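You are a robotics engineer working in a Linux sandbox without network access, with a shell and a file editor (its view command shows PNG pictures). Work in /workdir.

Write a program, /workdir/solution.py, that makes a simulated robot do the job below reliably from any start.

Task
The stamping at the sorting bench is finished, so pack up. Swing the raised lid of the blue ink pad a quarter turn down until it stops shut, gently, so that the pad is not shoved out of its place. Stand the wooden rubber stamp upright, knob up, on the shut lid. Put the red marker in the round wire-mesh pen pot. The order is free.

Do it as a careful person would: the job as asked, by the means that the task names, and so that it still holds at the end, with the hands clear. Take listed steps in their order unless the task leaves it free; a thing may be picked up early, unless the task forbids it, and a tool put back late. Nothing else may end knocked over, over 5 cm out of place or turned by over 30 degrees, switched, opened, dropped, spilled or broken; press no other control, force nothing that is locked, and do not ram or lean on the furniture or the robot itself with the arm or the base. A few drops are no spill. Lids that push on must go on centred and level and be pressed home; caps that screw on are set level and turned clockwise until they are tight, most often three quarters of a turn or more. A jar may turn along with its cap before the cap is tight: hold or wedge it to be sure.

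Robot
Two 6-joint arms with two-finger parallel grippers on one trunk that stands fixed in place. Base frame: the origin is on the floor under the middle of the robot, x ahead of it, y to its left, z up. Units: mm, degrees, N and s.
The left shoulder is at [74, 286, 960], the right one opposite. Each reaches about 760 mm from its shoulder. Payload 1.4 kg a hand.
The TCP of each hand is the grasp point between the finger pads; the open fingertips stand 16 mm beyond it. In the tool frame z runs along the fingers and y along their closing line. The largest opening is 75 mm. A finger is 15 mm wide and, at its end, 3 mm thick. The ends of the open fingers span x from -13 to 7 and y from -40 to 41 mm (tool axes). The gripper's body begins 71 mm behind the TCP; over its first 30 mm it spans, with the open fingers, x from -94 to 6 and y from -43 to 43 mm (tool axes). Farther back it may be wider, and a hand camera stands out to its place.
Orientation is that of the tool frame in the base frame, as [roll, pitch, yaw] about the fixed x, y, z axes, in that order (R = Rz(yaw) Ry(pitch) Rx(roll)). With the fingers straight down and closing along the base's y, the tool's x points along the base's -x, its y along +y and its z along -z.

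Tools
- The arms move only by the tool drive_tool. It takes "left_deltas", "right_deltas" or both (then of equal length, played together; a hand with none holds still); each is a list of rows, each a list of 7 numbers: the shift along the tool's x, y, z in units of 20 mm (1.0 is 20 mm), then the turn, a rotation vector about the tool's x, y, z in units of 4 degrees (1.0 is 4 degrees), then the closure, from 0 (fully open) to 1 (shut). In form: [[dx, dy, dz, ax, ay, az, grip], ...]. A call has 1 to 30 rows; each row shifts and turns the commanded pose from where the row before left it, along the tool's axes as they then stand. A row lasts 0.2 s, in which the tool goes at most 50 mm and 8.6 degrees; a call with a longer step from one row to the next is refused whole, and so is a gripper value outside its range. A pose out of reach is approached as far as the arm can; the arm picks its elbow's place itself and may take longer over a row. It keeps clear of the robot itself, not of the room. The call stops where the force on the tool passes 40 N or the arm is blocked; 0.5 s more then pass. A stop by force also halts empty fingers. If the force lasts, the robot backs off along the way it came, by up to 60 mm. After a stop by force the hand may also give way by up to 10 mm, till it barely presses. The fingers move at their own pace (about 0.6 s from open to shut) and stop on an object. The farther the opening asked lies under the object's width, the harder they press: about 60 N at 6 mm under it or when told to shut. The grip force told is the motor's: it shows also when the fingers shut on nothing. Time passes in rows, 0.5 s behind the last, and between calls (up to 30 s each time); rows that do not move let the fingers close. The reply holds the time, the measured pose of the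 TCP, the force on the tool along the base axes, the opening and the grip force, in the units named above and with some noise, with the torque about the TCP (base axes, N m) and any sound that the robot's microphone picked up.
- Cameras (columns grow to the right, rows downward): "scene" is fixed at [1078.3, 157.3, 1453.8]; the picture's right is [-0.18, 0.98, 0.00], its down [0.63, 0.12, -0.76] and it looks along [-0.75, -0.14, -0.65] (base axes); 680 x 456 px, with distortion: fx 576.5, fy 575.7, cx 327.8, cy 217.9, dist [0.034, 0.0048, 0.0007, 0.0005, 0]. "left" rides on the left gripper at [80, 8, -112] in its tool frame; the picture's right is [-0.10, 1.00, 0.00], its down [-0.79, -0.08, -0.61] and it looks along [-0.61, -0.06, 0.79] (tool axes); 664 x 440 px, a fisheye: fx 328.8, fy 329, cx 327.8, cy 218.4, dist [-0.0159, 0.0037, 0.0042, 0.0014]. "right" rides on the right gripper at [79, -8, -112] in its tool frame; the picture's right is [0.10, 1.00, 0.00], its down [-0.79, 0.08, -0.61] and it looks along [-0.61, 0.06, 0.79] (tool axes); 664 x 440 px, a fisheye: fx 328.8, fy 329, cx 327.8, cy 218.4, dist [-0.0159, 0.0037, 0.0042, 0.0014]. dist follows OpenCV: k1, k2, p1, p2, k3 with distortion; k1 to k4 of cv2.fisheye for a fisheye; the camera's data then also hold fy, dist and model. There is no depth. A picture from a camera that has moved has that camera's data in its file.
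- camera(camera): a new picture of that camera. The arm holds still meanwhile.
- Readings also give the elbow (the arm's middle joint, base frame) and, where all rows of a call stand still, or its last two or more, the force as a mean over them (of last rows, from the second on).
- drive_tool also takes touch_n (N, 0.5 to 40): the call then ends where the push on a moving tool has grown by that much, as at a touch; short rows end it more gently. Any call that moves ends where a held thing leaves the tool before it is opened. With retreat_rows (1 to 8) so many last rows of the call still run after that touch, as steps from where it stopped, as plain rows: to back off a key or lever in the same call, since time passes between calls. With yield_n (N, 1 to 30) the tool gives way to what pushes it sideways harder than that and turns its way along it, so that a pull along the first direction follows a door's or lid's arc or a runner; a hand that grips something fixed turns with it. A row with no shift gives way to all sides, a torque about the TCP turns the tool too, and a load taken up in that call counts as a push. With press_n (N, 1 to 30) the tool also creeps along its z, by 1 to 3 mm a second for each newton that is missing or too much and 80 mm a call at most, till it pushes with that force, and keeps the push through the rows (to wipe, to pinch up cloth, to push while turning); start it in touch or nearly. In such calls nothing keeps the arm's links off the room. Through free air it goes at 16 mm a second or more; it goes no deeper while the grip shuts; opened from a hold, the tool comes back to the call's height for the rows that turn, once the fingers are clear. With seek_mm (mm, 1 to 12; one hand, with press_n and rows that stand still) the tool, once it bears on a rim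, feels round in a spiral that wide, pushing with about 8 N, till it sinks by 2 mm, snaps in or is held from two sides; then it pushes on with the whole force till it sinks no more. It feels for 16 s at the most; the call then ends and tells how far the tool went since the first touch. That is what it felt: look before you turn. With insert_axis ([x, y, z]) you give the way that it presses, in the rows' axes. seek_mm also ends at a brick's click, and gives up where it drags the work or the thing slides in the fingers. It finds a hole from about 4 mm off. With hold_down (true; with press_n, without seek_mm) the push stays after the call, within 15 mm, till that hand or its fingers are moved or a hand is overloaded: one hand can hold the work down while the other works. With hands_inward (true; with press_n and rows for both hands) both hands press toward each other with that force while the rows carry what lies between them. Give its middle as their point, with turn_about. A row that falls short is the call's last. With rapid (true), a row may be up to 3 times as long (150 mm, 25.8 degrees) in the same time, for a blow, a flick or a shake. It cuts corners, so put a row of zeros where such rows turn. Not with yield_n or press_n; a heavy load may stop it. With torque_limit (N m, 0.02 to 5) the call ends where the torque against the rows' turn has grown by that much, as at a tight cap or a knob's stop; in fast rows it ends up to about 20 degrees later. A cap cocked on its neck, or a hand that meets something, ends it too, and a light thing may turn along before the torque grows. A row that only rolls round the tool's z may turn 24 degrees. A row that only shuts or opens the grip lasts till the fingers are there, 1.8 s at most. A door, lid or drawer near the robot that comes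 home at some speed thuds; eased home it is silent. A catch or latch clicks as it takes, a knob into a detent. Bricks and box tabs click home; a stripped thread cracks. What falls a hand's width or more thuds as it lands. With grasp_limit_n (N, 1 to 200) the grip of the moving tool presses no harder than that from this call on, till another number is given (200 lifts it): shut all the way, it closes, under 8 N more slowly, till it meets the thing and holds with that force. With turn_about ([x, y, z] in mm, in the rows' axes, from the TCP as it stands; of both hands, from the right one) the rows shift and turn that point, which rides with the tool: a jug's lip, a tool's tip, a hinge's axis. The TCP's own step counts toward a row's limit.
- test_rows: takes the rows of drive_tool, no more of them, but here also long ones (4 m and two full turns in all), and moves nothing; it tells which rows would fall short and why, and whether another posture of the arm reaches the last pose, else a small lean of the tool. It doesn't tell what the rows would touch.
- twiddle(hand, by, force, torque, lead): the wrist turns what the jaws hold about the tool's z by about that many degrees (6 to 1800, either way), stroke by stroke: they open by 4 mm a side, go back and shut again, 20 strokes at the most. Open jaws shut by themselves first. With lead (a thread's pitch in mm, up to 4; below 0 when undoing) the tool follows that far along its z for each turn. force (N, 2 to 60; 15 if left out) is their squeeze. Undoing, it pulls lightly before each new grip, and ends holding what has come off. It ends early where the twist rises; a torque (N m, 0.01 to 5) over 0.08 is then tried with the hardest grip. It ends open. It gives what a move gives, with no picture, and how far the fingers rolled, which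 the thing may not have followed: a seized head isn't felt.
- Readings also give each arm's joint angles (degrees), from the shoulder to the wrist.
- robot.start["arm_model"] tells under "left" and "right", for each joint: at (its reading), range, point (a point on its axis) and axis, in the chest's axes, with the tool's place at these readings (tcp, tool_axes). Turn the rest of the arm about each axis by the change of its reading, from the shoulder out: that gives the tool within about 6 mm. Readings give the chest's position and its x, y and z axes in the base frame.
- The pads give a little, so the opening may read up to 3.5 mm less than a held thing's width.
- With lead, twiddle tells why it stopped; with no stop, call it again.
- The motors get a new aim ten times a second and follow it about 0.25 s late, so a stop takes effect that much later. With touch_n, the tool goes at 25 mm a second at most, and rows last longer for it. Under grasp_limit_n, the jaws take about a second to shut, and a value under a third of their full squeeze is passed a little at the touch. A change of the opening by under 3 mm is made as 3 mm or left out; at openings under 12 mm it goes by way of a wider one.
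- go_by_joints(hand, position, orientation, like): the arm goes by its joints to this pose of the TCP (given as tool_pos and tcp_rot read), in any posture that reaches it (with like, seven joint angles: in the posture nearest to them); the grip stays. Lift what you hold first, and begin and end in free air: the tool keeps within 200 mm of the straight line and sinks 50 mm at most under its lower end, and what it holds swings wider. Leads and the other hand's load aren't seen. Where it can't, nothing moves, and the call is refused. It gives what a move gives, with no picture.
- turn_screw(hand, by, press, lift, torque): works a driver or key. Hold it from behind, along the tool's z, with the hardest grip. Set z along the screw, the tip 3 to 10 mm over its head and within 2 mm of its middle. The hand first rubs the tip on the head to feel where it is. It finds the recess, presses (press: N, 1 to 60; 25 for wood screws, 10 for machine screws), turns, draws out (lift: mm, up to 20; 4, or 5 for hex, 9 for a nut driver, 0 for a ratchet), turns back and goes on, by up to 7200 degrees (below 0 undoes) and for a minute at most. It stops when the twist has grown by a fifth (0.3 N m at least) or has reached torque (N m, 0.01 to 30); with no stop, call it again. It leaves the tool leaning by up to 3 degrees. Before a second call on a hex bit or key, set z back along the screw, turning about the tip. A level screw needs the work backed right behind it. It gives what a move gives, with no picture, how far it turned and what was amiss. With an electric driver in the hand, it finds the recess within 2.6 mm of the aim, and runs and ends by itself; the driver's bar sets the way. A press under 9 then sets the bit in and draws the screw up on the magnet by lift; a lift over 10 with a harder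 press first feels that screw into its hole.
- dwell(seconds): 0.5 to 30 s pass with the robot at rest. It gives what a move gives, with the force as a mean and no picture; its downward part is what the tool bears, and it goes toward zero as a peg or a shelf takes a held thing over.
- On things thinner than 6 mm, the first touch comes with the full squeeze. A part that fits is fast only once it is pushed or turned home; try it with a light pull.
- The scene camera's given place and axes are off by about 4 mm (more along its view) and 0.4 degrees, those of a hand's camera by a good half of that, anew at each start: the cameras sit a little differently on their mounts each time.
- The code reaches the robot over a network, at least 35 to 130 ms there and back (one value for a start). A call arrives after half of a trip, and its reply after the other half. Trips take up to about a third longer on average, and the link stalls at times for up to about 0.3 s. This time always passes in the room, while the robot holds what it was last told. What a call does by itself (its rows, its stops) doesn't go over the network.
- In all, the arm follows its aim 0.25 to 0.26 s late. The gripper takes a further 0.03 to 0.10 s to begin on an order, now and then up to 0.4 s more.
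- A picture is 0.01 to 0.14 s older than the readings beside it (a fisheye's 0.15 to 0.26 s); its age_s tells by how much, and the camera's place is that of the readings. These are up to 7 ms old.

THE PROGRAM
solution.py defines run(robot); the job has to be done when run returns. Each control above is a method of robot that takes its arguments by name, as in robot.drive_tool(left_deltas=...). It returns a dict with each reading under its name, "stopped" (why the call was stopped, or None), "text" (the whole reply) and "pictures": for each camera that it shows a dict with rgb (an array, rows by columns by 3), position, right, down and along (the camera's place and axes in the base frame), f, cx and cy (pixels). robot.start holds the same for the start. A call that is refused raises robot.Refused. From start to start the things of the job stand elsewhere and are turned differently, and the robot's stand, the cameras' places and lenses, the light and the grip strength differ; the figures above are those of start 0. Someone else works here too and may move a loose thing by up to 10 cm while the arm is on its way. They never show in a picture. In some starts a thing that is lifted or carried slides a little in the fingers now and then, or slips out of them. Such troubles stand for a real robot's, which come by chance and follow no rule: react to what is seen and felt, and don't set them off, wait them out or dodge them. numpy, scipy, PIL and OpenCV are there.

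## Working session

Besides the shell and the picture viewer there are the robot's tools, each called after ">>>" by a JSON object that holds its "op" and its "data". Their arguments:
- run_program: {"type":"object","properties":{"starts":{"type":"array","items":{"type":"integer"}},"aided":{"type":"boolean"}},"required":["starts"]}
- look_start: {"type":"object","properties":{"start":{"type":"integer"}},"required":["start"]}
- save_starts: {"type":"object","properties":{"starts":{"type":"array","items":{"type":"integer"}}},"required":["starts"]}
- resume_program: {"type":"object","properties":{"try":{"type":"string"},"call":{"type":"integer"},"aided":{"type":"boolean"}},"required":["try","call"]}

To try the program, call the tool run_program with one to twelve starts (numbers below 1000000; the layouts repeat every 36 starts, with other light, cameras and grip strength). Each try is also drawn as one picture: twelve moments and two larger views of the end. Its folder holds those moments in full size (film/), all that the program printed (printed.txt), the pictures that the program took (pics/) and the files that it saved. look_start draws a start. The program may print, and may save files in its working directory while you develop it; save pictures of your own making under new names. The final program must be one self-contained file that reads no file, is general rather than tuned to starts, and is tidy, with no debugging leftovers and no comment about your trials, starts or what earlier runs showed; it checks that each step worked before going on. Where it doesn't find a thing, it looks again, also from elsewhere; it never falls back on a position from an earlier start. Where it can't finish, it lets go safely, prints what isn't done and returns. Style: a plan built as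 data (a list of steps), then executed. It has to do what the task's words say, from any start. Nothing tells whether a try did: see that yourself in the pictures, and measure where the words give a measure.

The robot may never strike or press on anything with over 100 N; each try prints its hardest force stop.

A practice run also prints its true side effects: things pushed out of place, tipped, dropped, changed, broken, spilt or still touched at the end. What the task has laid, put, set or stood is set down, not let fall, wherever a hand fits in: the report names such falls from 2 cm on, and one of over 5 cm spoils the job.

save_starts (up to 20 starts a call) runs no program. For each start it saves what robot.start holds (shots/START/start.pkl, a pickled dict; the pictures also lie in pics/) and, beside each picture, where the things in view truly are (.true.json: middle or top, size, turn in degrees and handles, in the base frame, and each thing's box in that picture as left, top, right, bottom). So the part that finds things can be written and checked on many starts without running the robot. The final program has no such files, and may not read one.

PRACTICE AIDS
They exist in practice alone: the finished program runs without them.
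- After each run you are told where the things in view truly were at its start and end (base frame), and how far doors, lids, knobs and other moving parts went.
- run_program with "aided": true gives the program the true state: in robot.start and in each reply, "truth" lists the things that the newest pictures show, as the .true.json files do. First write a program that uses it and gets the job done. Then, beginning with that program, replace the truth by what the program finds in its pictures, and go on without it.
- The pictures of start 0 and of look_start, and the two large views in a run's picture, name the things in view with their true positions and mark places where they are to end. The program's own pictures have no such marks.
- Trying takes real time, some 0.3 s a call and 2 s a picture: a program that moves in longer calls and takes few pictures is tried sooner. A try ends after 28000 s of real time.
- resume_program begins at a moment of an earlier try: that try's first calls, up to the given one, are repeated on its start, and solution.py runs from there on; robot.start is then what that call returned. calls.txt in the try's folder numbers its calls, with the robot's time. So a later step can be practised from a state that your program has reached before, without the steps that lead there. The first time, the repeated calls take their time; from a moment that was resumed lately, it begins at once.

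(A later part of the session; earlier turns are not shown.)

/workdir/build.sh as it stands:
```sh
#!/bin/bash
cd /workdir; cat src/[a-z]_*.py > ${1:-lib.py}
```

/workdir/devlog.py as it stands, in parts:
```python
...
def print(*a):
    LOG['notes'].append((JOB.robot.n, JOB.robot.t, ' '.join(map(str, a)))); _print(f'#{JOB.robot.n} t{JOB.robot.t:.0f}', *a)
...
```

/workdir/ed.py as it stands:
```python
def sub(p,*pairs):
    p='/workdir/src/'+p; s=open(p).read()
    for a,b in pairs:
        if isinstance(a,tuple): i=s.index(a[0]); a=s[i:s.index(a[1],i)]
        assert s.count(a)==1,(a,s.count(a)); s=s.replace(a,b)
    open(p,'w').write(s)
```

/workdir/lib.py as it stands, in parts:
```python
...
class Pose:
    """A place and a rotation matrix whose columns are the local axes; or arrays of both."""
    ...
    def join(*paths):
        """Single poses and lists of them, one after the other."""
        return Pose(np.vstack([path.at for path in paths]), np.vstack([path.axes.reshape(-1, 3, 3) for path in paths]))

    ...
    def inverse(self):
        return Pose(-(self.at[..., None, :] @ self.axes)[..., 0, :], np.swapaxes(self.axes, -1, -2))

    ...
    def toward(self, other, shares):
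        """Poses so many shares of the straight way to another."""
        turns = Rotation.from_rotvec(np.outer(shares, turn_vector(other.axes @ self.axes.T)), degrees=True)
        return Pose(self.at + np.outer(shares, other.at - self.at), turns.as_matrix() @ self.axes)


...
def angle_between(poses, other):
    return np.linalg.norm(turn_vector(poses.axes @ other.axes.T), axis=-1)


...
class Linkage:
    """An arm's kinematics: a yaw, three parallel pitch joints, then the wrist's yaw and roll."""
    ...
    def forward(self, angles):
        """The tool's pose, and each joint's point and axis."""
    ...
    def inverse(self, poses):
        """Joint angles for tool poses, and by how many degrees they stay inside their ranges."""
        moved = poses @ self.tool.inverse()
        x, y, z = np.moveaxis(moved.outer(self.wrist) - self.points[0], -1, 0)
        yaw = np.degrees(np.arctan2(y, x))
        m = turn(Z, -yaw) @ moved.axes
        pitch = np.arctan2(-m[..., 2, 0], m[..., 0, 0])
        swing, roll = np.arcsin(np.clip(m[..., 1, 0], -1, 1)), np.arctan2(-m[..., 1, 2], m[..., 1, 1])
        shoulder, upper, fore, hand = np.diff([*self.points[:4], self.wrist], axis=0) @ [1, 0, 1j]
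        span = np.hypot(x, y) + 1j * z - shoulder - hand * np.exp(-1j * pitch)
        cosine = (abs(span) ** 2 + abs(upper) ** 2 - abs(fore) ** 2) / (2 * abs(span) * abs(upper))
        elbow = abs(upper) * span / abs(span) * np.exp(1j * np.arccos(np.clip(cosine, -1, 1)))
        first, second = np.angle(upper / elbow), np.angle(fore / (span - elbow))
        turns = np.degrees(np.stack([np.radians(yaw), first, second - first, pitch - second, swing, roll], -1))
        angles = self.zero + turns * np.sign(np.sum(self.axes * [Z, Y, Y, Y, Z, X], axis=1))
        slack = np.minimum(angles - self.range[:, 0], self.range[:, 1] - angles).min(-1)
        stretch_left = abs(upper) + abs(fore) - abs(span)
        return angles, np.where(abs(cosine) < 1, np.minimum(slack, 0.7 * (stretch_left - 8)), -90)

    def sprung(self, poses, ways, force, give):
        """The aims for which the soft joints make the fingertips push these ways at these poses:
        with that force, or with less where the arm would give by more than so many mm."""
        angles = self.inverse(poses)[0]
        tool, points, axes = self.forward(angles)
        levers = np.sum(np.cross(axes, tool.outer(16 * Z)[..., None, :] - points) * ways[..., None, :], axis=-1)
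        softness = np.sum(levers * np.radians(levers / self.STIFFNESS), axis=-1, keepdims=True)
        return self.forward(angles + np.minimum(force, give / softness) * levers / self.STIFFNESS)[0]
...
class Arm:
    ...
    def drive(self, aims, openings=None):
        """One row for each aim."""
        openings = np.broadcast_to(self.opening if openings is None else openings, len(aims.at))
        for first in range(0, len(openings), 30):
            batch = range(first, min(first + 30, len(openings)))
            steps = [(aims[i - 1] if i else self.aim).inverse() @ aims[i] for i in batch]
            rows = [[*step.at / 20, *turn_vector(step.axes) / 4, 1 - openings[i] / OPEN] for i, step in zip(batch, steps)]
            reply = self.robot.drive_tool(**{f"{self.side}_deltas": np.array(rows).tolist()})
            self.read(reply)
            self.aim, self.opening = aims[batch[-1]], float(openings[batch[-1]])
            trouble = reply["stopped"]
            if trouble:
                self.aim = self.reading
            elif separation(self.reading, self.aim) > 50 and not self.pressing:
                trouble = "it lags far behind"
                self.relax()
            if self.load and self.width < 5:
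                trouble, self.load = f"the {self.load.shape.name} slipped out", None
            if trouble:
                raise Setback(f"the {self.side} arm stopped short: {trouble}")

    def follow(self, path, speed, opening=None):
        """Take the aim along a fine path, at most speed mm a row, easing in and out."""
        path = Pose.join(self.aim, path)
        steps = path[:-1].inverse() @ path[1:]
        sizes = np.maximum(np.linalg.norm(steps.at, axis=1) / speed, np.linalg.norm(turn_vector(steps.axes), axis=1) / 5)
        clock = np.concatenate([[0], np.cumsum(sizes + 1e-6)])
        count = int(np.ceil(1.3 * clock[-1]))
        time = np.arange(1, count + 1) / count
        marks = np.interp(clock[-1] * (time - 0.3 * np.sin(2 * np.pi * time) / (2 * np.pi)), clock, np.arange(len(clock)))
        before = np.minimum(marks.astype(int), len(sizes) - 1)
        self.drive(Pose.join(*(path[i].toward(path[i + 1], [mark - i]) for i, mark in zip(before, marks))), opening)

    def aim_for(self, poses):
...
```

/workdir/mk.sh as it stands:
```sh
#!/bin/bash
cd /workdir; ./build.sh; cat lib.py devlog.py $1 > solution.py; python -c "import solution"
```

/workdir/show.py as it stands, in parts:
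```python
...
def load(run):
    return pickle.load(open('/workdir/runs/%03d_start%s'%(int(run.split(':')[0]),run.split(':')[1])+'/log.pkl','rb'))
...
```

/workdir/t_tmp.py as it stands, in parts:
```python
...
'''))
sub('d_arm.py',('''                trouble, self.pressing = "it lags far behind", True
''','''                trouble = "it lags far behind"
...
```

```bash
cd /workdir && export OMP_NUM_THREADS=1 OPENBLAS_NUM_THREADS=1 && cat ed.py && cat > e1.py <<'EOF'
from ed import sub
sub('d_arm.py',
('''        span = np.hypot(x, y) + 1j * z - shoulder - hand * np.exp(-1j * pitch)
''','''        span = np.hypot(x, y) + 1j * z - shoulder - hand * np.exp(-1j * pitch)
        stretch_left = abs(upper) + abs(fore) - abs(span)
        span *= 1 + np.minimum(stretch_left - 3, 0) / abs(span)
'''),
('''        stretch_left = abs(upper) + abs(fore) - abs(span)
        return angles, np.where(abs(cosine) < 1, np.minimum(slack, 0.7 * (stretch_left - 8)), -90)
''','''        return angles, np.where(abs(cosine) < 1, np.minimum(slack, 0.7 * (stretch_left - 8)), -90)

    def within_reach(self, poses):
        """The same poses, or ones near by that the joints allow. The elbow makes up for what the wrist can't pitch."""
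        angles = self.inverse(poses)[0]
        allowed = np.clip(angles, self.range[:, 0] + 0.5, self.range[:, 1] - 0.5)
        allowed[..., 2] += angles[..., 3] - allowed[..., 3]
        return self.forward(allowed)[0]
'''),
('''        """One row for each aim."""
        openings = np.broadcast_to(self.opening if openings is None else openings, len(aims.at))
''','''        """One row for each aim. Where the robot stops or falls short, its next rows count from where it has got to."""
        openings, fell_short = np.broadcast_to(self.opening if openings is None else openings, len(aims.at)), False
'''),
('''            trouble = reply["stopped"]
            if trouble:
''','''            trouble, fell_short = reply["stopped"], fell_short or any("out of reach" in key for key in reply)
            if trouble or fell_short:
'''),
('''        self.drive(Pose.join(*(path[i].toward(path[i + 1], [mark - i]) for i, mark in zip(before, marks))), opening)
''','''        aims = Pose.join(*(path[i].toward(path[i + 1], [mark - i]) for i, mark in zip(before, marks)))
        self.drive(self.linkage.within_reach(aims), opening)
'''))
EOF
python e1.py && ./build.sh && cat > v/wr.py <<'EOF'
import sys; sys.path.insert(0,'/workdir')
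import pickle,glob,numpy as np
from lib import *
np.set_printoptions(precision=2,suppress=True,linewidth=200)
for run,st,side,ns in (('037',14,'right',(126,127)),('039',29,'left',(78,79)),('043',5,'right',(95,96,97)),('043',9,'left',(84,85))):
    S=pickle.load(open(f'shots/{st}/start.pkl','rb')); L=pickle.load(open(f'runs/{run}_start{st}/log.pkl','rb'))
    for m in L['moves']:
        if m['n'] in ns:
            K=Linkage(S,m['side']); A=Pose(*m['aim']); B=K.within_reach(A)
            print(run,st,m['n'],m['side'],A.at,B.at-A.at,round(float(angle_between(B,A)),2),K.inverse(A),K.inverse(B)[0])
EOF
python v/wr.py
```

```text
def sub(p,*pairs):
    p='/workdir/src/'+p; s=open(p).read()
    for a,b in pairs:
        if isinstance(a,tuple): i=s.index(a[0]); a=s[i:s.index(a[1],i)]
        assert s.count(a)==1,(a,s.count(a)); s=s.replace(a,b)
    open(p,'w').write(s)
037 14 126 right [ 539.62 -235.01  838.3 ] [-0.08 -0.12  0.03] 0.02 (array([ 16.54,  67.61,  35.3 ,  85.06, 100.9 , -81.85]), array(0.76)) [ 16.53  67.58  35.34  85.06 100.91 -81.85]
037 14 127 right [ 539.62 -235.01  888.3 ] [ -2.03  -0.7  -35.35] 0.02 (array([ 16.54,  66.68,  26.12,  95.16, 100.9 , -81.85]), array(-8.05)) [ 16.53  66.66  33.83  87.49 100.91 -81.85]
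039 29 78 left [520.77 217.32 889.  ] [-0.   -0.11 -0.06] 0.02 (array([-10.37,  67.53,  52.14,  84.74,  29.5 ,  63.5 ]), array(3.26)) [-10.35  67.55  52.11  84.76  29.51  63.5 ]
039 29 79 left [520.77 217.32 939.  ] [ -4.1   -0.86 -22.39] 0.02 (array([-10.37,  63.74,  48.02,  92.66,  29.5 ,  63.5 ]), array(-4.66)) [-10.35  63.76  53.15  87.52  29.51  63.5 ]
043 5 95 right [536.5 -47.1 743.9] [ 0.03 -0.06  0.02] 0.01 (array([17.29, 77.31, 40.84, 47.68, 51.47, -6.23]), array(4.44)) [17.28 77.31 40.84 47.68 51.46 -6.23]
043 5 96 right [557.51 -38.52 792.2 ] [-9.22 -2.94 -0.77] 0.01 (array([17.33, 79.32, 26.12, 59.39, 50.9 , -5.83]), array(-10.3)) [17.32 79.32 26.12 59.39 50.89 -5.83]
043 5 97 right [557.51 -38.52 884.2 ] [-23.11  -7.27  -6.23] 0.01 (array([17.33, 69.51, 26.12, 69.2 , 50.9 , -5.83]), array(-21.02)) [17.32 69.51 26.12 69.2  50.89 -5.83]
043 9 84 left [500.69 -73.97 845.9 ] [-0.11 -0.11  0.  ] 0.02 (array([38.05, 67.13, 32.2 , 63.09, 96.61, 74.67]), array(-0.93)) [38.07 67.16 32.13 63.14 96.61 74.67]
043 9 85 left [500.69 -73.97 877.9 ] [-3.82  2.79 -1.47] 0.02 (array([38.05, 66.66, 26.12, 69.64, 96.61, 74.67]), array(-6.95)) [38.07 66.66 26.12 69.65 96.61 74.67]
```

```bash
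cd /workdir && export OMP_NUM_THREADS=1 OPENBLAS_NUM_THREADS=1 && timeout 550 python t_plan.py "range(36)" | tail -40 | cut -c1-200; ./mk.sh
```

```text
0: push 0.8 0.3 | marker 1.5 1007.7 [31,56,82,16,105,27] tilt 30 > [27,44,104,51,148,-68] tilt 60 gc0.0 |  stamp inf 1.0 [6,58,64,46,74,-52] tilt 20 > [19,35,103,21,90,0] tilt 20 gc0.0 0.3s
1: push 0.8 1.0 | marker 1.5 7.1 [35,62,69,24,107,32] tilt 30 > [-18,39,113,34,30,84] tilt 60 gc0.0 |  stamp 2.7 1.3 [9,34,109,34,70,-80] tilt 20 > [23,56,65,39,94,10] tilt 20 gc0.0 0.4s
2: push 1017.4 0.9 | marker 1.5 3.2 [31,56,82,16,105,27] tilt 30 > [-13,36,118,23,30,94] tilt 60 gc0.0 |  stamp inf 2.1 [6,39,105,41,130,97] tilt 40 > [27,59,67,15,101,14] tilt 40 gc0.0 0.3s
3: push 0.3 0.3 | marker 1.5 1006.3 [32,38,118,-2,105,28] tilt 30 > [-16,51,88,43,30,88] tilt 60 gc0.0 |  stamp 1.1 0.9 [37,43,93,44,90,52] tilt 0 > [31,59,60,61,90,91] tilt 0 gc0.0 0.7s
4: push 1.8 0.2 | marker 1.5 1005.6 [38,42,109,4,108,34] tilt 30 > [-17,46,99,39,30,86] tilt 60 gc0.0 |  stamp 2.3 1.4 [15,20,134,27,90,-90] tilt 0 > [19,46,85,50,90,24] tilt 0 gc0.0 0.6s
5: push 0.5 0.3 | marker 2.2 1007.2 [34,48,97,10,106,30] tilt 30 > [-4,65,61,53,30,81] tilt 60 gc0.4 |  stamp 1.7 1.7 [29,28,120,15,80,-29] tilt 20 > [28,62,54,49,77,-40] tilt 20 gc0.8 0.6s
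6: push 5.3 0.3 | marker 1.5 3.5 [38,42,109,4,108,34] tilt 30 > [-6,48,94,48,31,78] tilt 60 gc0.0 |  stamp 2.5 0.8 [14,32,113,35,90,-91] tilt 0 > [31,57,63,60,90,-39] tilt 0 gc0.0 0.5s
7: push 2.1 0.2 | marker 1.8 2.7 [46,45,108,-3,118,39] tilt 40 > [6,48,86,39,40,99] tilt 50 gc0.0 |  stamp 1.9 1.0 [33,26,124,30,90,-72] tilt 0 > [28,45,85,49,90,-20] tilt 0 gc0.0 0.3s
8: push 2.9 0.6 | marker 1.4 2.2 [34,48,97,10,106,30] tilt 30 > [-9,38,116,42,31,72] tilt 60 gc0.0 |  stamp 3.8 0.9 [12,23,129,29,90,-78] tilt 0 > [15,60,57,63,90,-60] tilt 0 gc0.2 0.3s
9: push 0.5 0.5 | marker 1.5 9.0 [32,38,118,-2,105,28] tilt 30 > [-27,38,116,46,32,67] tilt 60 gc0.0 |  stamp 1.6 1.5 [21,26,124,30,90,6] tilt 0 > [29,61,56,63,90,-66] tilt 0 gc0.2 0.6s
10: push 4.3 0.5 | marker 3.7 5.9 [39,71,53,22,114,32] tilt 40 > [-7,34,110,27,41,102] tilt 50 gc0.0 |  stamp 4.9 1.1 [6,27,126,-1,78,-21] tilt 30 > [12,59,61,35,71,-36] tilt 30 gc0.0 0.3s
11: push 0.7 0.2 | marker 1.5 1006.7 [31,56,82,16,105,27] tilt 30 > [-27,42,108,49,32,68] tilt 60 gc0.0 |  stamp inf 1.5 [4,41,97,42,90,-71] tilt 0 > [26,61,56,63,90,-43] tilt 0 gc0.7 0.3s
12: push 8.2 0.5 | marker 1.4 2.2 [35,62,69,24,107,32] tilt 30 > [2,41,109,26,30,95] tilt 60 gc0.0 |  stamp inf 1.8 [-18,40,100,33,61,-76] tilt 30 > [17,64,52,37,76,-26] tilt 30 gc0.2 0.3s
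13: push 6281.6 1.0 | marker inf 1.5 [6,27,136,0,109,48] tilt 25 > [9,54,80,51,33,79] tilt 57 gc0.4 |  stamp inf 1.4 [-79,15,141,24,90,71] tilt 0 > [-47,15,136,30,90,20] tilt 0 gc0.0 0.4s
14: push 6081.0 0.3 | marker 4.3 4.2 [45,61,71,26,111,41] tilt 30 > [35,55,77,39,30,100] tilt 60 gc0.0 |  stamp 2014.6 1.1 [25,36,106,38,90,-34] tilt 0 > [10,62,55,64,90,-61] tilt 0 gc0.2 0.3s
15: push 6186.0 0.1 | marker inf 1.5 [11,33,125,8,111,53] tilt 25 > [16,61,66,48,33,91] tilt 57 gc0.4 |  stamp inf 1.1 [-30,19,135,26,90,-75] tilt 0 > [-16,28,115,37,90,6] tilt 0 gc0.0 0.4s
16: push 1.8 0.3 | marker 1.4 3.1 [31,56,82,16,105,27] tilt 30 > [-9,48,95,52,31,73] tilt 60 gc0.0 |  stamp 3.4 0.8 [5,29,119,14,82,-24] tilt 20 > [19,61,56,43,89,-2] tilt 20 gc0.0 0.2s
17: push 0.6 0.3 | marker 1.8 1012.2 [28,44,106,4,104,25] tilt 30 > [23,51,89,28,149,-104] tilt 60 gc0.0 |  stamp 1.3 0.5 [38,47,86,47,90,53] tilt 0 > [20,56,66,58,90,37] tilt 0 gc0.0 0.5s
18: push 3.6 0.2 | marker 1.4 1.5 [43,47,98,12,110,39] tilt 30 > [-3,31,129,26,30,84] tilt 60 gc0.0 |  stamp 3.5 0.6 [-5,26,124,30,90,-5] tilt 0 > [16,43,89,48,90,28] tilt 0 gc0.0 0.4s
19: push 0.8 0.3 | marker 1.4 1.8 [34,48,97,10,106,30] tilt 30 > [-4,31,129,28,30,81] tilt 60 gc0.0 |  stamp 3.6 0.7 [-11,22,130,28,90,94] tilt 0 > [16,53,71,56,90,94] tilt 0 gc0.0 0.4s
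20: push 2029.2 0.2 | marker inf 1.2 [6,27,136,0,109,48] tilt 25 > [11,59,77,53,25,80] tilt 65 gc0.0 |  stamp inf 1.2 [-56,17,138,25,90,-71] tilt 0 > [-35,19,129,32,90,28] tilt 0 gc0.0 0.2s
21: push 1.1 0.5 | marker 1.5 1008.6 [31,56,82,16,105,27] tilt 30 > [21,47,96,47,149,-79] tilt 60 gc0.0 |  stamp inf 1.6 [8,41,100,9,94,7] tilt 30 > [25,63,54,34,81,-16] tilt 30 gc0.2 0.2s
22: push 5.9 0.7 | marker 1.5 1009.3 [28,44,106,4,104,25] tilt 30 > [-16,47,96,39,30,88] tilt 60 gc0.0 |  stamp 1.7 1.7 [28,31,116,17,64,-59] tilt 30 > [34,58,64,33,107,31] tilt 30 gc0.0 0.4s
23: push 5048.1 1.5 | marker 1.4 1.7 [35,62,69,24,107,32] tilt 30 > [4,39,113,22,30,98] tilt 60 gc0.0 |  stamp 10.5 0.7 [6,33,111,36,90,-39] tilt 0 > [12,60,58,62,90,-54] tilt 0 gc0.0 0.2s
24: push 1.2 1.1 | marker 1.5 1014.3 [28,65,62,26,104,25] tilt 30 > [-22,47,97,47,31,77] tilt 60 gc0.0 |  stamp 1.9 0.8 [14,32,114,14,90,-1] tilt 20 > [22,60,58,44,97,20] tilt 20 gc0.0 0.2s
25: push 1041.2 0.5 | marker 1.5 1006.1 [32,38,118,-2,105,28] tilt 30 > [-22,51,89,51,31,77] tilt 60 gc0.0 |  stamp 4.9 1.4 [2,18,136,26,90,62] tilt 0 > [10,57,64,59,90,92] tilt 0 gc0.7 0.6s
26: push 3.2 0.3 | marker 7.5 inf [30,64,62,50,92,29] tilt 5 > [15,41,116,27,22,91] tilt 68 gc1.7 |  stamp 1.5 1.3 [16,26,123,31,90,76] tilt 0 > [27,57,63,60,90,96] tilt 0 gc0.2 0.2s
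27: push 0.9 0.3 | marker 1.9 3.4 [39,54,85,17,108,35] tilt 30 > [1,46,98,34,30,92] tilt 60 gc0.0 |  stamp 2.1 1.6 [20,22,130,16,74,-53] tilt 20 > [20,61,55,54,72,-61] tilt 20 gc0.7 0.5s
28: push 6104.2 1.0 | marker 1.9 1006.6 [34,65,60,33,104,32] tilt 25 > [30,63,63,50,147,-89] tilt 57 gc0.4 |  stamp 2129.6 1.1 [15,43,97,14,104,26] tilt 30 > [5,62,56,32,94,6] tilt 30 gc0.0 0.3s
29: push 1.7 0.3 | marker 3.2 7.9 [37,44,110,-8,113,30] tilt 40 > [-1,52,76,53,40,89] tilt 50 gc0.0 |  stamp 4.0 1.1 [20,32,113,35,90,5] tilt 0 > [14,47,82,51,90,-69] tilt 0 gc0.0 0.2s
30: push 1.2 2.8 | marker 3.0 4.0 [31,57,76,34,98,30] tilt 15 > [-3,44,108,34,24,83] tilt 66 gc0.4 |  stamp 1.8 1.8 [39,28,121,13,98,23] tilt 20 > [22,64,50,46,88,-5] tilt 20 gc0.0 0.5s
31: push 6056.8 0.9 | marker 1.6 1006.1 [34,48,97,10,106,30] tilt 30 > [25,40,110,22,150,-99] tilt 60 gc0.0 |  stamp 4.1 1.0 [10,31,115,34,90,-35] tilt 0 > [16,59,60,61,90,-84] tilt 0 gc0.0 0.4s
32: push 1.2 0.7 | marker 1.5 1006.1 [34,48,97,10,106,30] tilt 30 > [-12,44,102,29,30,96] tilt 60 gc0.0 |  stamp 4.3 1.5 [-13,12,147,4,65,-54] tilt 30 > [26,62,56,43,114,49] tilt 30 gc0.0 0.4s
33: push 1.5 0.3 | marker 1.4 6.9 [39,54,86,17,108,35] tilt 30 > [-2,54,82,47,30,87] tilt 60 gc0.0 |  stamp inf 0.8 [-1,38,102,40,90,-46] tilt 0 > [23,51,75,54,90,11] tilt 0 gc0.0 0.4s
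34: push 0.8 0.3 | marker 6.5 inf [23,68,54,53,92,22] tilt 5 > [7,19,151,-19,15,-61] tilt 77 gc1.7 |  stamp 3.2 0.7 [16,44,91,44,90,-59] tilt 0 > [37,57,63,60,90,-13] tilt 0 gc0.0 0.4s
35: push 0.5 1.5 | marker 1.7 1007.4 [32,38,118,-2,105,28] tilt 30 > [-12,42,107,26,30,96] tilt 60 gc0.0 |  stamp 2.7 1.3 [8,40,99,44,70,-97] tilt 20 > [31,57,64,39,91,3] tilt 20 gc0.0 0.4s
```

>>> {"op": "run_program", "data": {"starts": [40,41,42,43,44,45,46,47,48,49,52,53], "aided": true}}

```text
start 40: the program ran to its end; ended at 256 s after 150 calls; force stops 0; side effects: none; picture: runs/044_start40/film.png
truly, at the start (base frame, mm): ink pad lid middle [414.0, -189.0, 764.0], turned to 85.0 degrees (shut 0.0, open 180.0); rubber stamp middle [333.0, -266.0, 759.0], turned 80.0 degrees; ink pad middle [433.0, -155.0, 726.0], turned 150.0 degrees; red marker middle [465.0, 55.0, 727.0], turned -90.0 degrees; pen pot middle [484.0, 246.0, 769.0], turned -96.0 degrees; marker cap middle [531.0, 55.0, 727.0], turned -90.0 degrees
truly, at the end (base frame, mm): ink pad lid middle [436.0, -154.0, 733.0], turned to -0.0 degrees (shut 0.0, open 180.0); rubber stamp middle [442.0, -162.0, 775.0], turned 152.0 degrees; ink pad middle [436.0, -154.0, 726.0], turned 151.0 degrees; red marker middle [475.0, 231.0, 802.0], turned 42.0 degrees; pen pot middle [484.0, 246.0, 769.0], turned -96.0 degrees
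truly, parts that move: ink pad lid turns from 0 (shut) to 180 (open) degrees: 85 at the start, -0 to 85 on the way, -0 at the end
#150 t256 All done.

start 41: the program ran to its end; ended at 305 s after 172 calls; force stops 0; side effects: none; picture: runs/044_start41/film.png
truly, at the start (base frame, mm): ink pad lid middle [490.0, -53.0, 764.0], turned to 85.0 degrees (shut 0.0, open 180.0); rubber stamp middle [374.0, -112.0, 759.0], turned 70.0 degrees; ink pad middle [527.0, -40.0, 726.0], turned 109.0 degrees; red marker middle [515.0, 55.0, 727.0], turned -90.0 degrees; pen pot middle [574.0, 161.0, 769.0], turned 133.0 degrees; marker cap middle [581.0, 55.0, 727.0], turned -90.0 degrees
truly, at the end (base frame, mm): ink pad lid middle [528.0, -39.0, 733.0], turned to -0.0 degrees (shut 0.0, open 180.0); rubber stamp middle [531.0, -39.0, 775.0], turned 109.0 degrees; ink pad middle [528.0, -39.0, 726.0], turned 109.0 degrees; red marker middle [562.0, 183.0, 810.0], turned 159.0 degrees; pen pot middle [574.0, 161.0, 769.0], turned 133.0 degrees
truly, parts that move: ink pad lid turns from 0 (shut) to 180 (open) degrees: 85 at the start, -0 to 85 on the way, -0 at the end
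#56 t124 setback: the left arm stopped short: the red marker slipped out
#60 t129 setback: the marker is not in the pot
#172 t305 All done.

start 42: the program ran to its end; ended at 415 s after 201 calls; force stops 0; side effects: none; picture: runs/044_start42/film.png
truly, at the start (base frame, mm): ink pad lid middle [494.0, -106.0, 764.0], turned to 85.0 degrees (shut 0.0, open 180.0); rubber stamp middle [410.0, -252.0, 759.0], turned 90.0 degrees; ink pad middle [462.0, -84.0, 726.0], turned -125.0 degrees; red marker middle [465.0, 55.0, 727.0], turned -90.0 degrees; pen pot middle [459.0, 165.0, 769.0], turned -129.0 degrees; marker cap middle [531.0, 55.0, 727.0], turned -90.0 degrees
truly, at the end (base frame, mm): ink pad lid middle [387.0, -141.0, 733.0], turned to -0.0 degrees (shut 0.0, open 180.0); rubber stamp middle [385.0, -137.0, 775.0], turned 71.0 degrees; ink pad middle [387.0, -141.0, 726.0], turned -109.0 degrees; red marker middle [465.0, 169.0, 814.0], turned 54.0 degrees; pen pot middle [459.0, 165.0, 769.0], turned -129.0 degrees
truly, parts that move: ink pad lid turns from 0 (shut) to 180 (open) degrees: 85 at the start, -0 to 180 on the way, -0 at the end; large catalogue cover turns from 0 (shut) to 178 (open) degrees: -0 at the start, -0 to -0 on the way, -0 at the end
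#22 t59 setback: the ink pad is not where it was
#29 t112 setback: the lid is not seen to be shut
#73 t228 setback: the ink pad is not as it was thought to be
#201 t415 All done.

start 43: the program ran to its end; ended at 254 s after 142 calls; force stops 0; side effects: none; picture: runs/044_start43/film.png
truly, at the start (base frame, mm): ink pad lid middle [457.0, -124.0, 764.0], turned to 85.0 degrees (shut 0.0, open 180.0); rubber stamp middle [328.0, -165.0, 759.0], turned 150.0 degrees; ink pad middle [418.0, -126.0, 726.0], turned -87.0 degrees; red marker middle [465.0, 5.0, 727.0], turned -90.0 degrees; pen pot middle [500.0, 90.0, 769.0], turned 180.0 degrees; marker cap middle [531.0, 5.0, 727.0], turned -90.0 degrees
truly, at the end (base frame, mm): ink pad lid middle [417.0, -126.0, 733.0], turned to -0.0 degrees (shut 0.0, open 180.0); rubber stamp middle [421.0, -125.0, 775.0], turned 124.0 degrees; ink pad middle [417.0, -126.0, 726.0], turned -87.0 degrees; red marker middle [497.0, 92.0, 814.0], turned -81.0 degrees; pen pot middle [500.0, 90.0, 769.0], turned 180.0 degrees
truly, parts that move: ink pad lid turns from 0 (shut) to 180 (open) degrees: 85 at the start, -0 to 85 on the way, -0 at the end
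#142 t254 All done.

start 44: the program ran to its end; ended at 270 s after 159 calls; force stops 0; side effects: none; picture: runs/044_start44/film.png
truly, at the start (base frame, mm): ink pad lid middle [542.0, -171.0, 764.0], turned to 85.0 degrees (shut 0.0, open 180.0); rubber stamp middle [346.0, -276.0, 759.0], turned -171.0 degrees; ink pad middle [528.0, -207.0, 726.0], turned -21.0 degrees; red marker middle [515.0, 55.0, 727.0], turned -90.0 degrees; pen pot middle [380.0, 176.0, 769.0], turned -64.0 degrees; marker cap middle [581.0, 55.0, 727.0], turned -90.0 degrees
truly, at the end (base frame, mm): ink pad lid middle [529.0, -207.0, 733.0], turned to -0.0 degrees (shut 0.0, open 180.0); rubber stamp middle [527.0, -207.0, 775.0], turned -172.0 degrees; ink pad middle [529.0, -207.0, 726.0], turned -21.0 degrees; red marker middle [370.0, 159.0, 803.0], turned 40.0 degrees; pen pot middle [380.0, 176.0, 769.0], turned -63.0 degrees
truly, parts that move: ink pad lid turns from 0 (shut) to 180 (open) degrees: 85 at the start, -0 to 85 on the way, -0 at the end; large catalogue cover turns from 0 (shut) to 178 (open) degrees: -0 at the start, -0 to -0 on the way, -0 at the end
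#159 t270 All done.

start 45: the program ran to its end; ended at 257 s after 146 calls; force stops 0; side effects: none; picture: runs/044_start45/film.png
truly, at the start (base frame, mm): ink pad lid middle [495.0, -55.0, 764.0], turned to 85.0 degrees (shut 0.0, open 180.0); rubber stamp middle [314.0, -197.0, 759.0], turned -63.0 degrees; ink pad middle [496.0, -94.0, 726.0], turned 2.0 degrees; red marker middle [465.0, 105.0, 727.0], turned -90.0 degrees; pen pot middle [389.0, 275.0, 769.0], turned 102.0 degrees; marker cap middle [532.0, 105.0, 727.0], turned -90.0 degrees
truly, at the end (base frame, mm): ink pad lid middle [497.0, -96.0, 733.0], turned to -0.0 degrees (shut 0.0, open 180.0); rubber stamp middle [496.0, -92.0, 775.0], turned 18.0 degrees; ink pad middle [497.0, -96.0, 726.0], turned 2.0 degrees; red marker middle [398.0, 276.0, 814.0], turned -82.0 degrees; pen pot middle [389.0, 275.0, 769.0], turned 102.0 degrees; marker cap middle [398.0, 276.0, 747.0], turned -82.0 degrees
truly, parts that move: ink pad lid turns from 0 (shut) to 180 (open) degrees: 85 at the start, -0 to 85 on the way, -0 at the end
#146 t257 All done.

start 46: the program ran to its end; ended at 324 s after 182 calls; force stops 0; side effects: none; picture: runs/044_start46/film.png
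truly, at the start (base frame, mm): ink pad lid middle [557.0, -147.0, 764.0], turned to 85.0 degrees (shut 0.0, open 180.0); rubber stamp middle [438.0, -238.0, 759.0], turned -116.0 degrees; ink pad middle [596.0, -149.0, 726.0], turned 86.0 degrees; red marker middle [614.0, -45.0, 727.0], turned -90.0 degrees; pen pot middle [471.0, 187.0, 769.0], turned 58.0 degrees
truly, at the end (base frame, mm): ink pad lid middle [600.0, -148.0, 733.0], turned to -0.0 degrees (shut 0.0, open 180.0); rubber stamp middle [607.0, -153.0, 775.0], turned -92.0 degrees; ink pad middle [600.0, -148.0, 726.0], turned 86.0 degrees; red marker middle [474.0, 183.0, 814.0], turned -19.0 degrees; pen pot middle [471.0, 187.0, 769.0], turned 58.0 degrees
truly, parts that move: ink pad lid turns from 0 (shut) to 180 (open) degrees: 85 at the start, -0 to 85 on the way, -0 at the end
#57 t126 setback: the left arm stopped short: the red marker slipped out
#67 t144 setback: the marker is not in the pot
#182 t324 All done.

start 47: the program ran to its end; ended at 261 s after 147 calls; force stops 0; side effects: none; picture: runs/044_start47/film.png
truly, at the start (base frame, mm): ink pad lid middle [472.0, -87.0, 764.0], turned to 85.0 degrees (shut 0.0, open 180.0); rubber stamp middle [451.0, -308.0, 759.0], turned 70.0 degrees; ink pad middle [494.0, -119.0, 726.0], turned 34.0 degrees; red marker middle [565.0, 55.0, 727.0], turned -90.0 degrees; pen pot middle [415.0, 285.0, 769.0], turned -61.0 degrees
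truly, at the end (base frame, mm): ink pad lid middle [494.0, -119.0, 733.0], turned to -0.0 degrees (shut 0.0, open 180.0); rubber stamp middle [492.0, -119.0, 775.0], turned 49.0 degrees; ink pad middle [494.0, -119.0, 726.0], turned 34.0 degrees; red marker middle [425.0, 284.0, 814.0], turned 61.0 degrees; pen pot middle [415.0, 285.0, 769.0], turned -61.0 degrees; marker cap middle [425.0, 284.0, 747.0], turned 61.0 degrees
truly, parts that move: ink pad lid turns from 0 (shut) to 180 (open) degrees: 85 at the start, -0 to 85 on the way, -0 at the end
#147 t261 All done.

start 48: the program ran to its end; ended at 271 s after 153 calls; force stops 0; side effects: none; picture: runs/044_start48/film.png
truly, at the start (base frame, mm): ink pad lid middle [595.0, -142.0, 764.0], turned to 85.0 degrees (shut 0.0, open 180.0); rubber stamp middle [469.0, -380.0, 759.0], turned -21.0 degrees; ink pad middle [607.0, -105.0, 726.0], turned 161.0 degrees; red marker middle [565.0, 5.0, 727.0], turned -90.0 degrees; pen pot middle [434.0, 108.0, 769.0], turned 10.0 degrees
truly, at the end (base frame, mm): ink pad lid middle [608.0, -105.0, 733.0], turned to -0.0 degrees (shut 0.0, open 180.0); rubber stamp middle [612.0, -108.0, 775.0], turned -36.0 degrees; ink pad middle [608.0, -105.0, 726.0], turned 161.0 degrees; red marker middle [436.0, 111.0, 814.0], turned -100.0 degrees; pen pot middle [434.0, 108.0, 769.0], turned 10.0 degrees
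truly, parts that move: ink pad lid turns from 0 (shut) to 180 (open) degrees: 85 at the start, -0 to 85 on the way, -0 at the end; large catalogue cover turns from 0 (shut) to 178 (open) degrees: -0 at the start, -0 to -0 on the way, -0 at the end
#153 t271 All done.

start 49: the program ran to its end; ended at 434 s after 253 calls; force stops 0; side effects: none; picture: runs/044_start49/film.png
truly, at the start (base frame, mm): ink pad lid middle [202.0, -490.0, 764.0], turned to 85.0 degrees (shut 0.0, open 180.0); rubber stamp middle [139.0, -519.0, 759.0], turned -116.0 degrees; ink pad middle [223.0, -457.0, 726.0], turned 147.0 degrees; red marker middle [403.0, -325.0, 727.0], turned -135.0 degrees; pen pot middle [467.0, -70.0, 769.0], turned 7.0 degrees; marker cap middle [450.0, -372.0, 727.0], turned -135.0 degrees; oblong clear tub middle [523.0, -536.0, 754.0], turned -137.0 degrees; oblong transfer offcut middle [334.0, -727.0, 725.0], its own corners [[342.0, -698.0, 724.0], [307.0, -736.0, 724.0], [327.0, -755.0, 724.0], [362.0, -717.0, 724.0]], 100% lying open; cut-out transfer middle [363.0, -731.0, 725.0], its own corners [[361.0, -695.0, 724.0], [327.0, -730.0, 726.0], [376.0, -753.0, 724.0], [385.0, -744.0, 724.0]], 100% lying open
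truly, at the end (base frame, mm): ink pad lid middle [223.0, -458.0, 733.0], turned to -0.0 degrees (shut 0.0, open 180.0); rubber stamp middle [219.0, -459.0, 775.0], turned -62.0 degrees; ink pad middle [223.0, -458.0, 726.0], turned 147.0 degrees; red marker middle [457.0, -55.0, 803.0], turned 122.0 degrees; pen pot middle [467.0, -70.0, 769.0], turned 7.0 degrees; oblong transfer offcut middle [334.0, -727.0, 725.0], its own corners [[342.0, -698.0, 724.0], [307.0, -736.0, 724.0], [327.0, -755.0, 724.0], [362.0, -717.0, 724.0]], 100% lying open; cut-out transfer middle [363.0, -731.0, 725.0], its own corners [[361.0, -695.0, 724.0], [327.0, -730.0, 726.0], [376.0, -753.0, 724.0], [385.0, -744.0, 724.0]], 100% lying open; oblong clear tub middle [523.0, -536.0, 754.0], turned -137.0 degrees; pointed transfer offcut middle [336.0, -776.0, 724.0], its own corners [[333.0, -758.0, 724.0], [333.0, -758.0, 724.0], [335.0, -792.0, 724.0], [352.0, -779.0, 724.0]], 100% lying open
truly, parts that move: ink pad lid turns from 0 (shut) to 180 (open) degrees: 85 at the start, -0 to 85 on the way, -0 at the end; large catalogue cover turns from 0 (shut) to 178 (open) degrees: -0 at the start, -0 to -0 on the way, -0 at the end
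#127 t236 setback: the ink pad is not where it was
#129 t240 setback: the ink pad was not found
#130 t240 setback: the ink pad was not found
#148 t265 setback: the ink pad was not found
#178 t321 setback: the ink pad is not where it was
#180 t325 setback: the ink pad was not found
#181 t325 setback: the ink pad was not found
#200 t350 setback: the ink pad was not found
#253 t434 All done.

start 52: the program ran to its end; ended at 246 s after 147 calls; force stops 0; side effects: none; picture: runs/044_start52/film.png
truly, at the start (base frame, mm): ink pad lid middle [546.0, -148.0, 764.0], turned to 85.0 degrees (shut 0.0, open 180.0); rubber stamp middle [427.0, -262.0, 759.0], turned 146.0 degrees; ink pad middle [572.0, -119.0, 726.0], turned 138.0 degrees; red marker middle [565.0, 55.0, 727.0], turned -90.0 degrees; pen pot middle [448.0, 184.0, 769.0], turned -180.0 degrees
truly, at the end (base frame, mm): ink pad lid middle [573.0, -119.0, 733.0], turned to -0.0 degrees (shut 0.0, open 180.0); rubber stamp middle [576.0, -121.0, 775.0], turned 151.0 degrees; ink pad middle [573.0, -119.0, 726.0], turned 138.0 degrees; red marker middle [435.0, 207.0, 811.0], turned -85.0 degrees; pen pot middle [448.0, 184.0, 769.0], turned -180.0 degrees
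truly, parts that move: ink pad lid turns from 0 (shut) to 180 (open) degrees: 85 at the start, -0 to 85 on the way, -0 at the end; large catalogue cover turns from 0 (shut) to 178 (open) degrees: -0 at the start, -0 to -0 on the way, -0 at the end
#147 t246 All done.

start 53: the program ran to its end; ended at 443 s after 166 calls; force stops 0; side effects: none; picture: runs/044_start53/film.png
truly, at the start (base frame, mm): ink pad lid middle [438.0, -139.0, 764.0], turned to 85.0 degrees (shut 0.0, open 180.0); rubber stamp middle [366.0, -25.0, 759.0], turned 109.0 degrees; ink pad middle [475.0, -128.0, 726.0], turned 107.0 degrees; red marker middle [515.0, 105.0, 727.0], turned -90.0 degrees; pen pot middle [559.0, 280.0, 769.0], turned -1.0 degrees; marker cap middle [582.0, 105.0, 727.0], turned -90.0 degrees
truly, at the end (base frame, mm): ink pad lid middle [477.0, -128.0, 733.0], turned to -0.0 degrees (shut 0.0, open 180.0); rubber stamp middle [480.0, -131.0, 775.0], turned 106.0 degrees; ink pad middle [477.0, -128.0, 726.0], turned 107.0 degrees; red marker middle [590.0, 366.0, 727.0], turned 147.0 degrees; pen pot middle [557.0, 249.0, 769.0], turned 3.0 degrees
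truly, parts that move: ink pad lid turns from 0 (shut) to 180 (open) degrees: 85 at the start, -0 to 85 on the way, -0 at the end
#105 t197 setback: the marker is not in the pot
#110 t209 setback: there is no free way to take the red marker
#110 t209 setback: the marker is not in the pot
#111 t209 setback: there is no free way to take the red marker
#111 t209 setback: the marker is not in the pot
#112 t209 setback: there is no free way to take the red marker
#112 t209 setback: the marker is not in the pot
#113 t209 setback: there is no free way to take the red marker
#113 t209 setback: the marker is not in the pot
#114 t209 setback: there is no free way to take the red marker
#114 t209 setback: the marker is not in the pot
#115 t209 setback: there is no free way to take the red marker
#115 t209 setback: the marker is not in the pot
#166 t443 Not done: put the marker in the pen pot.
```

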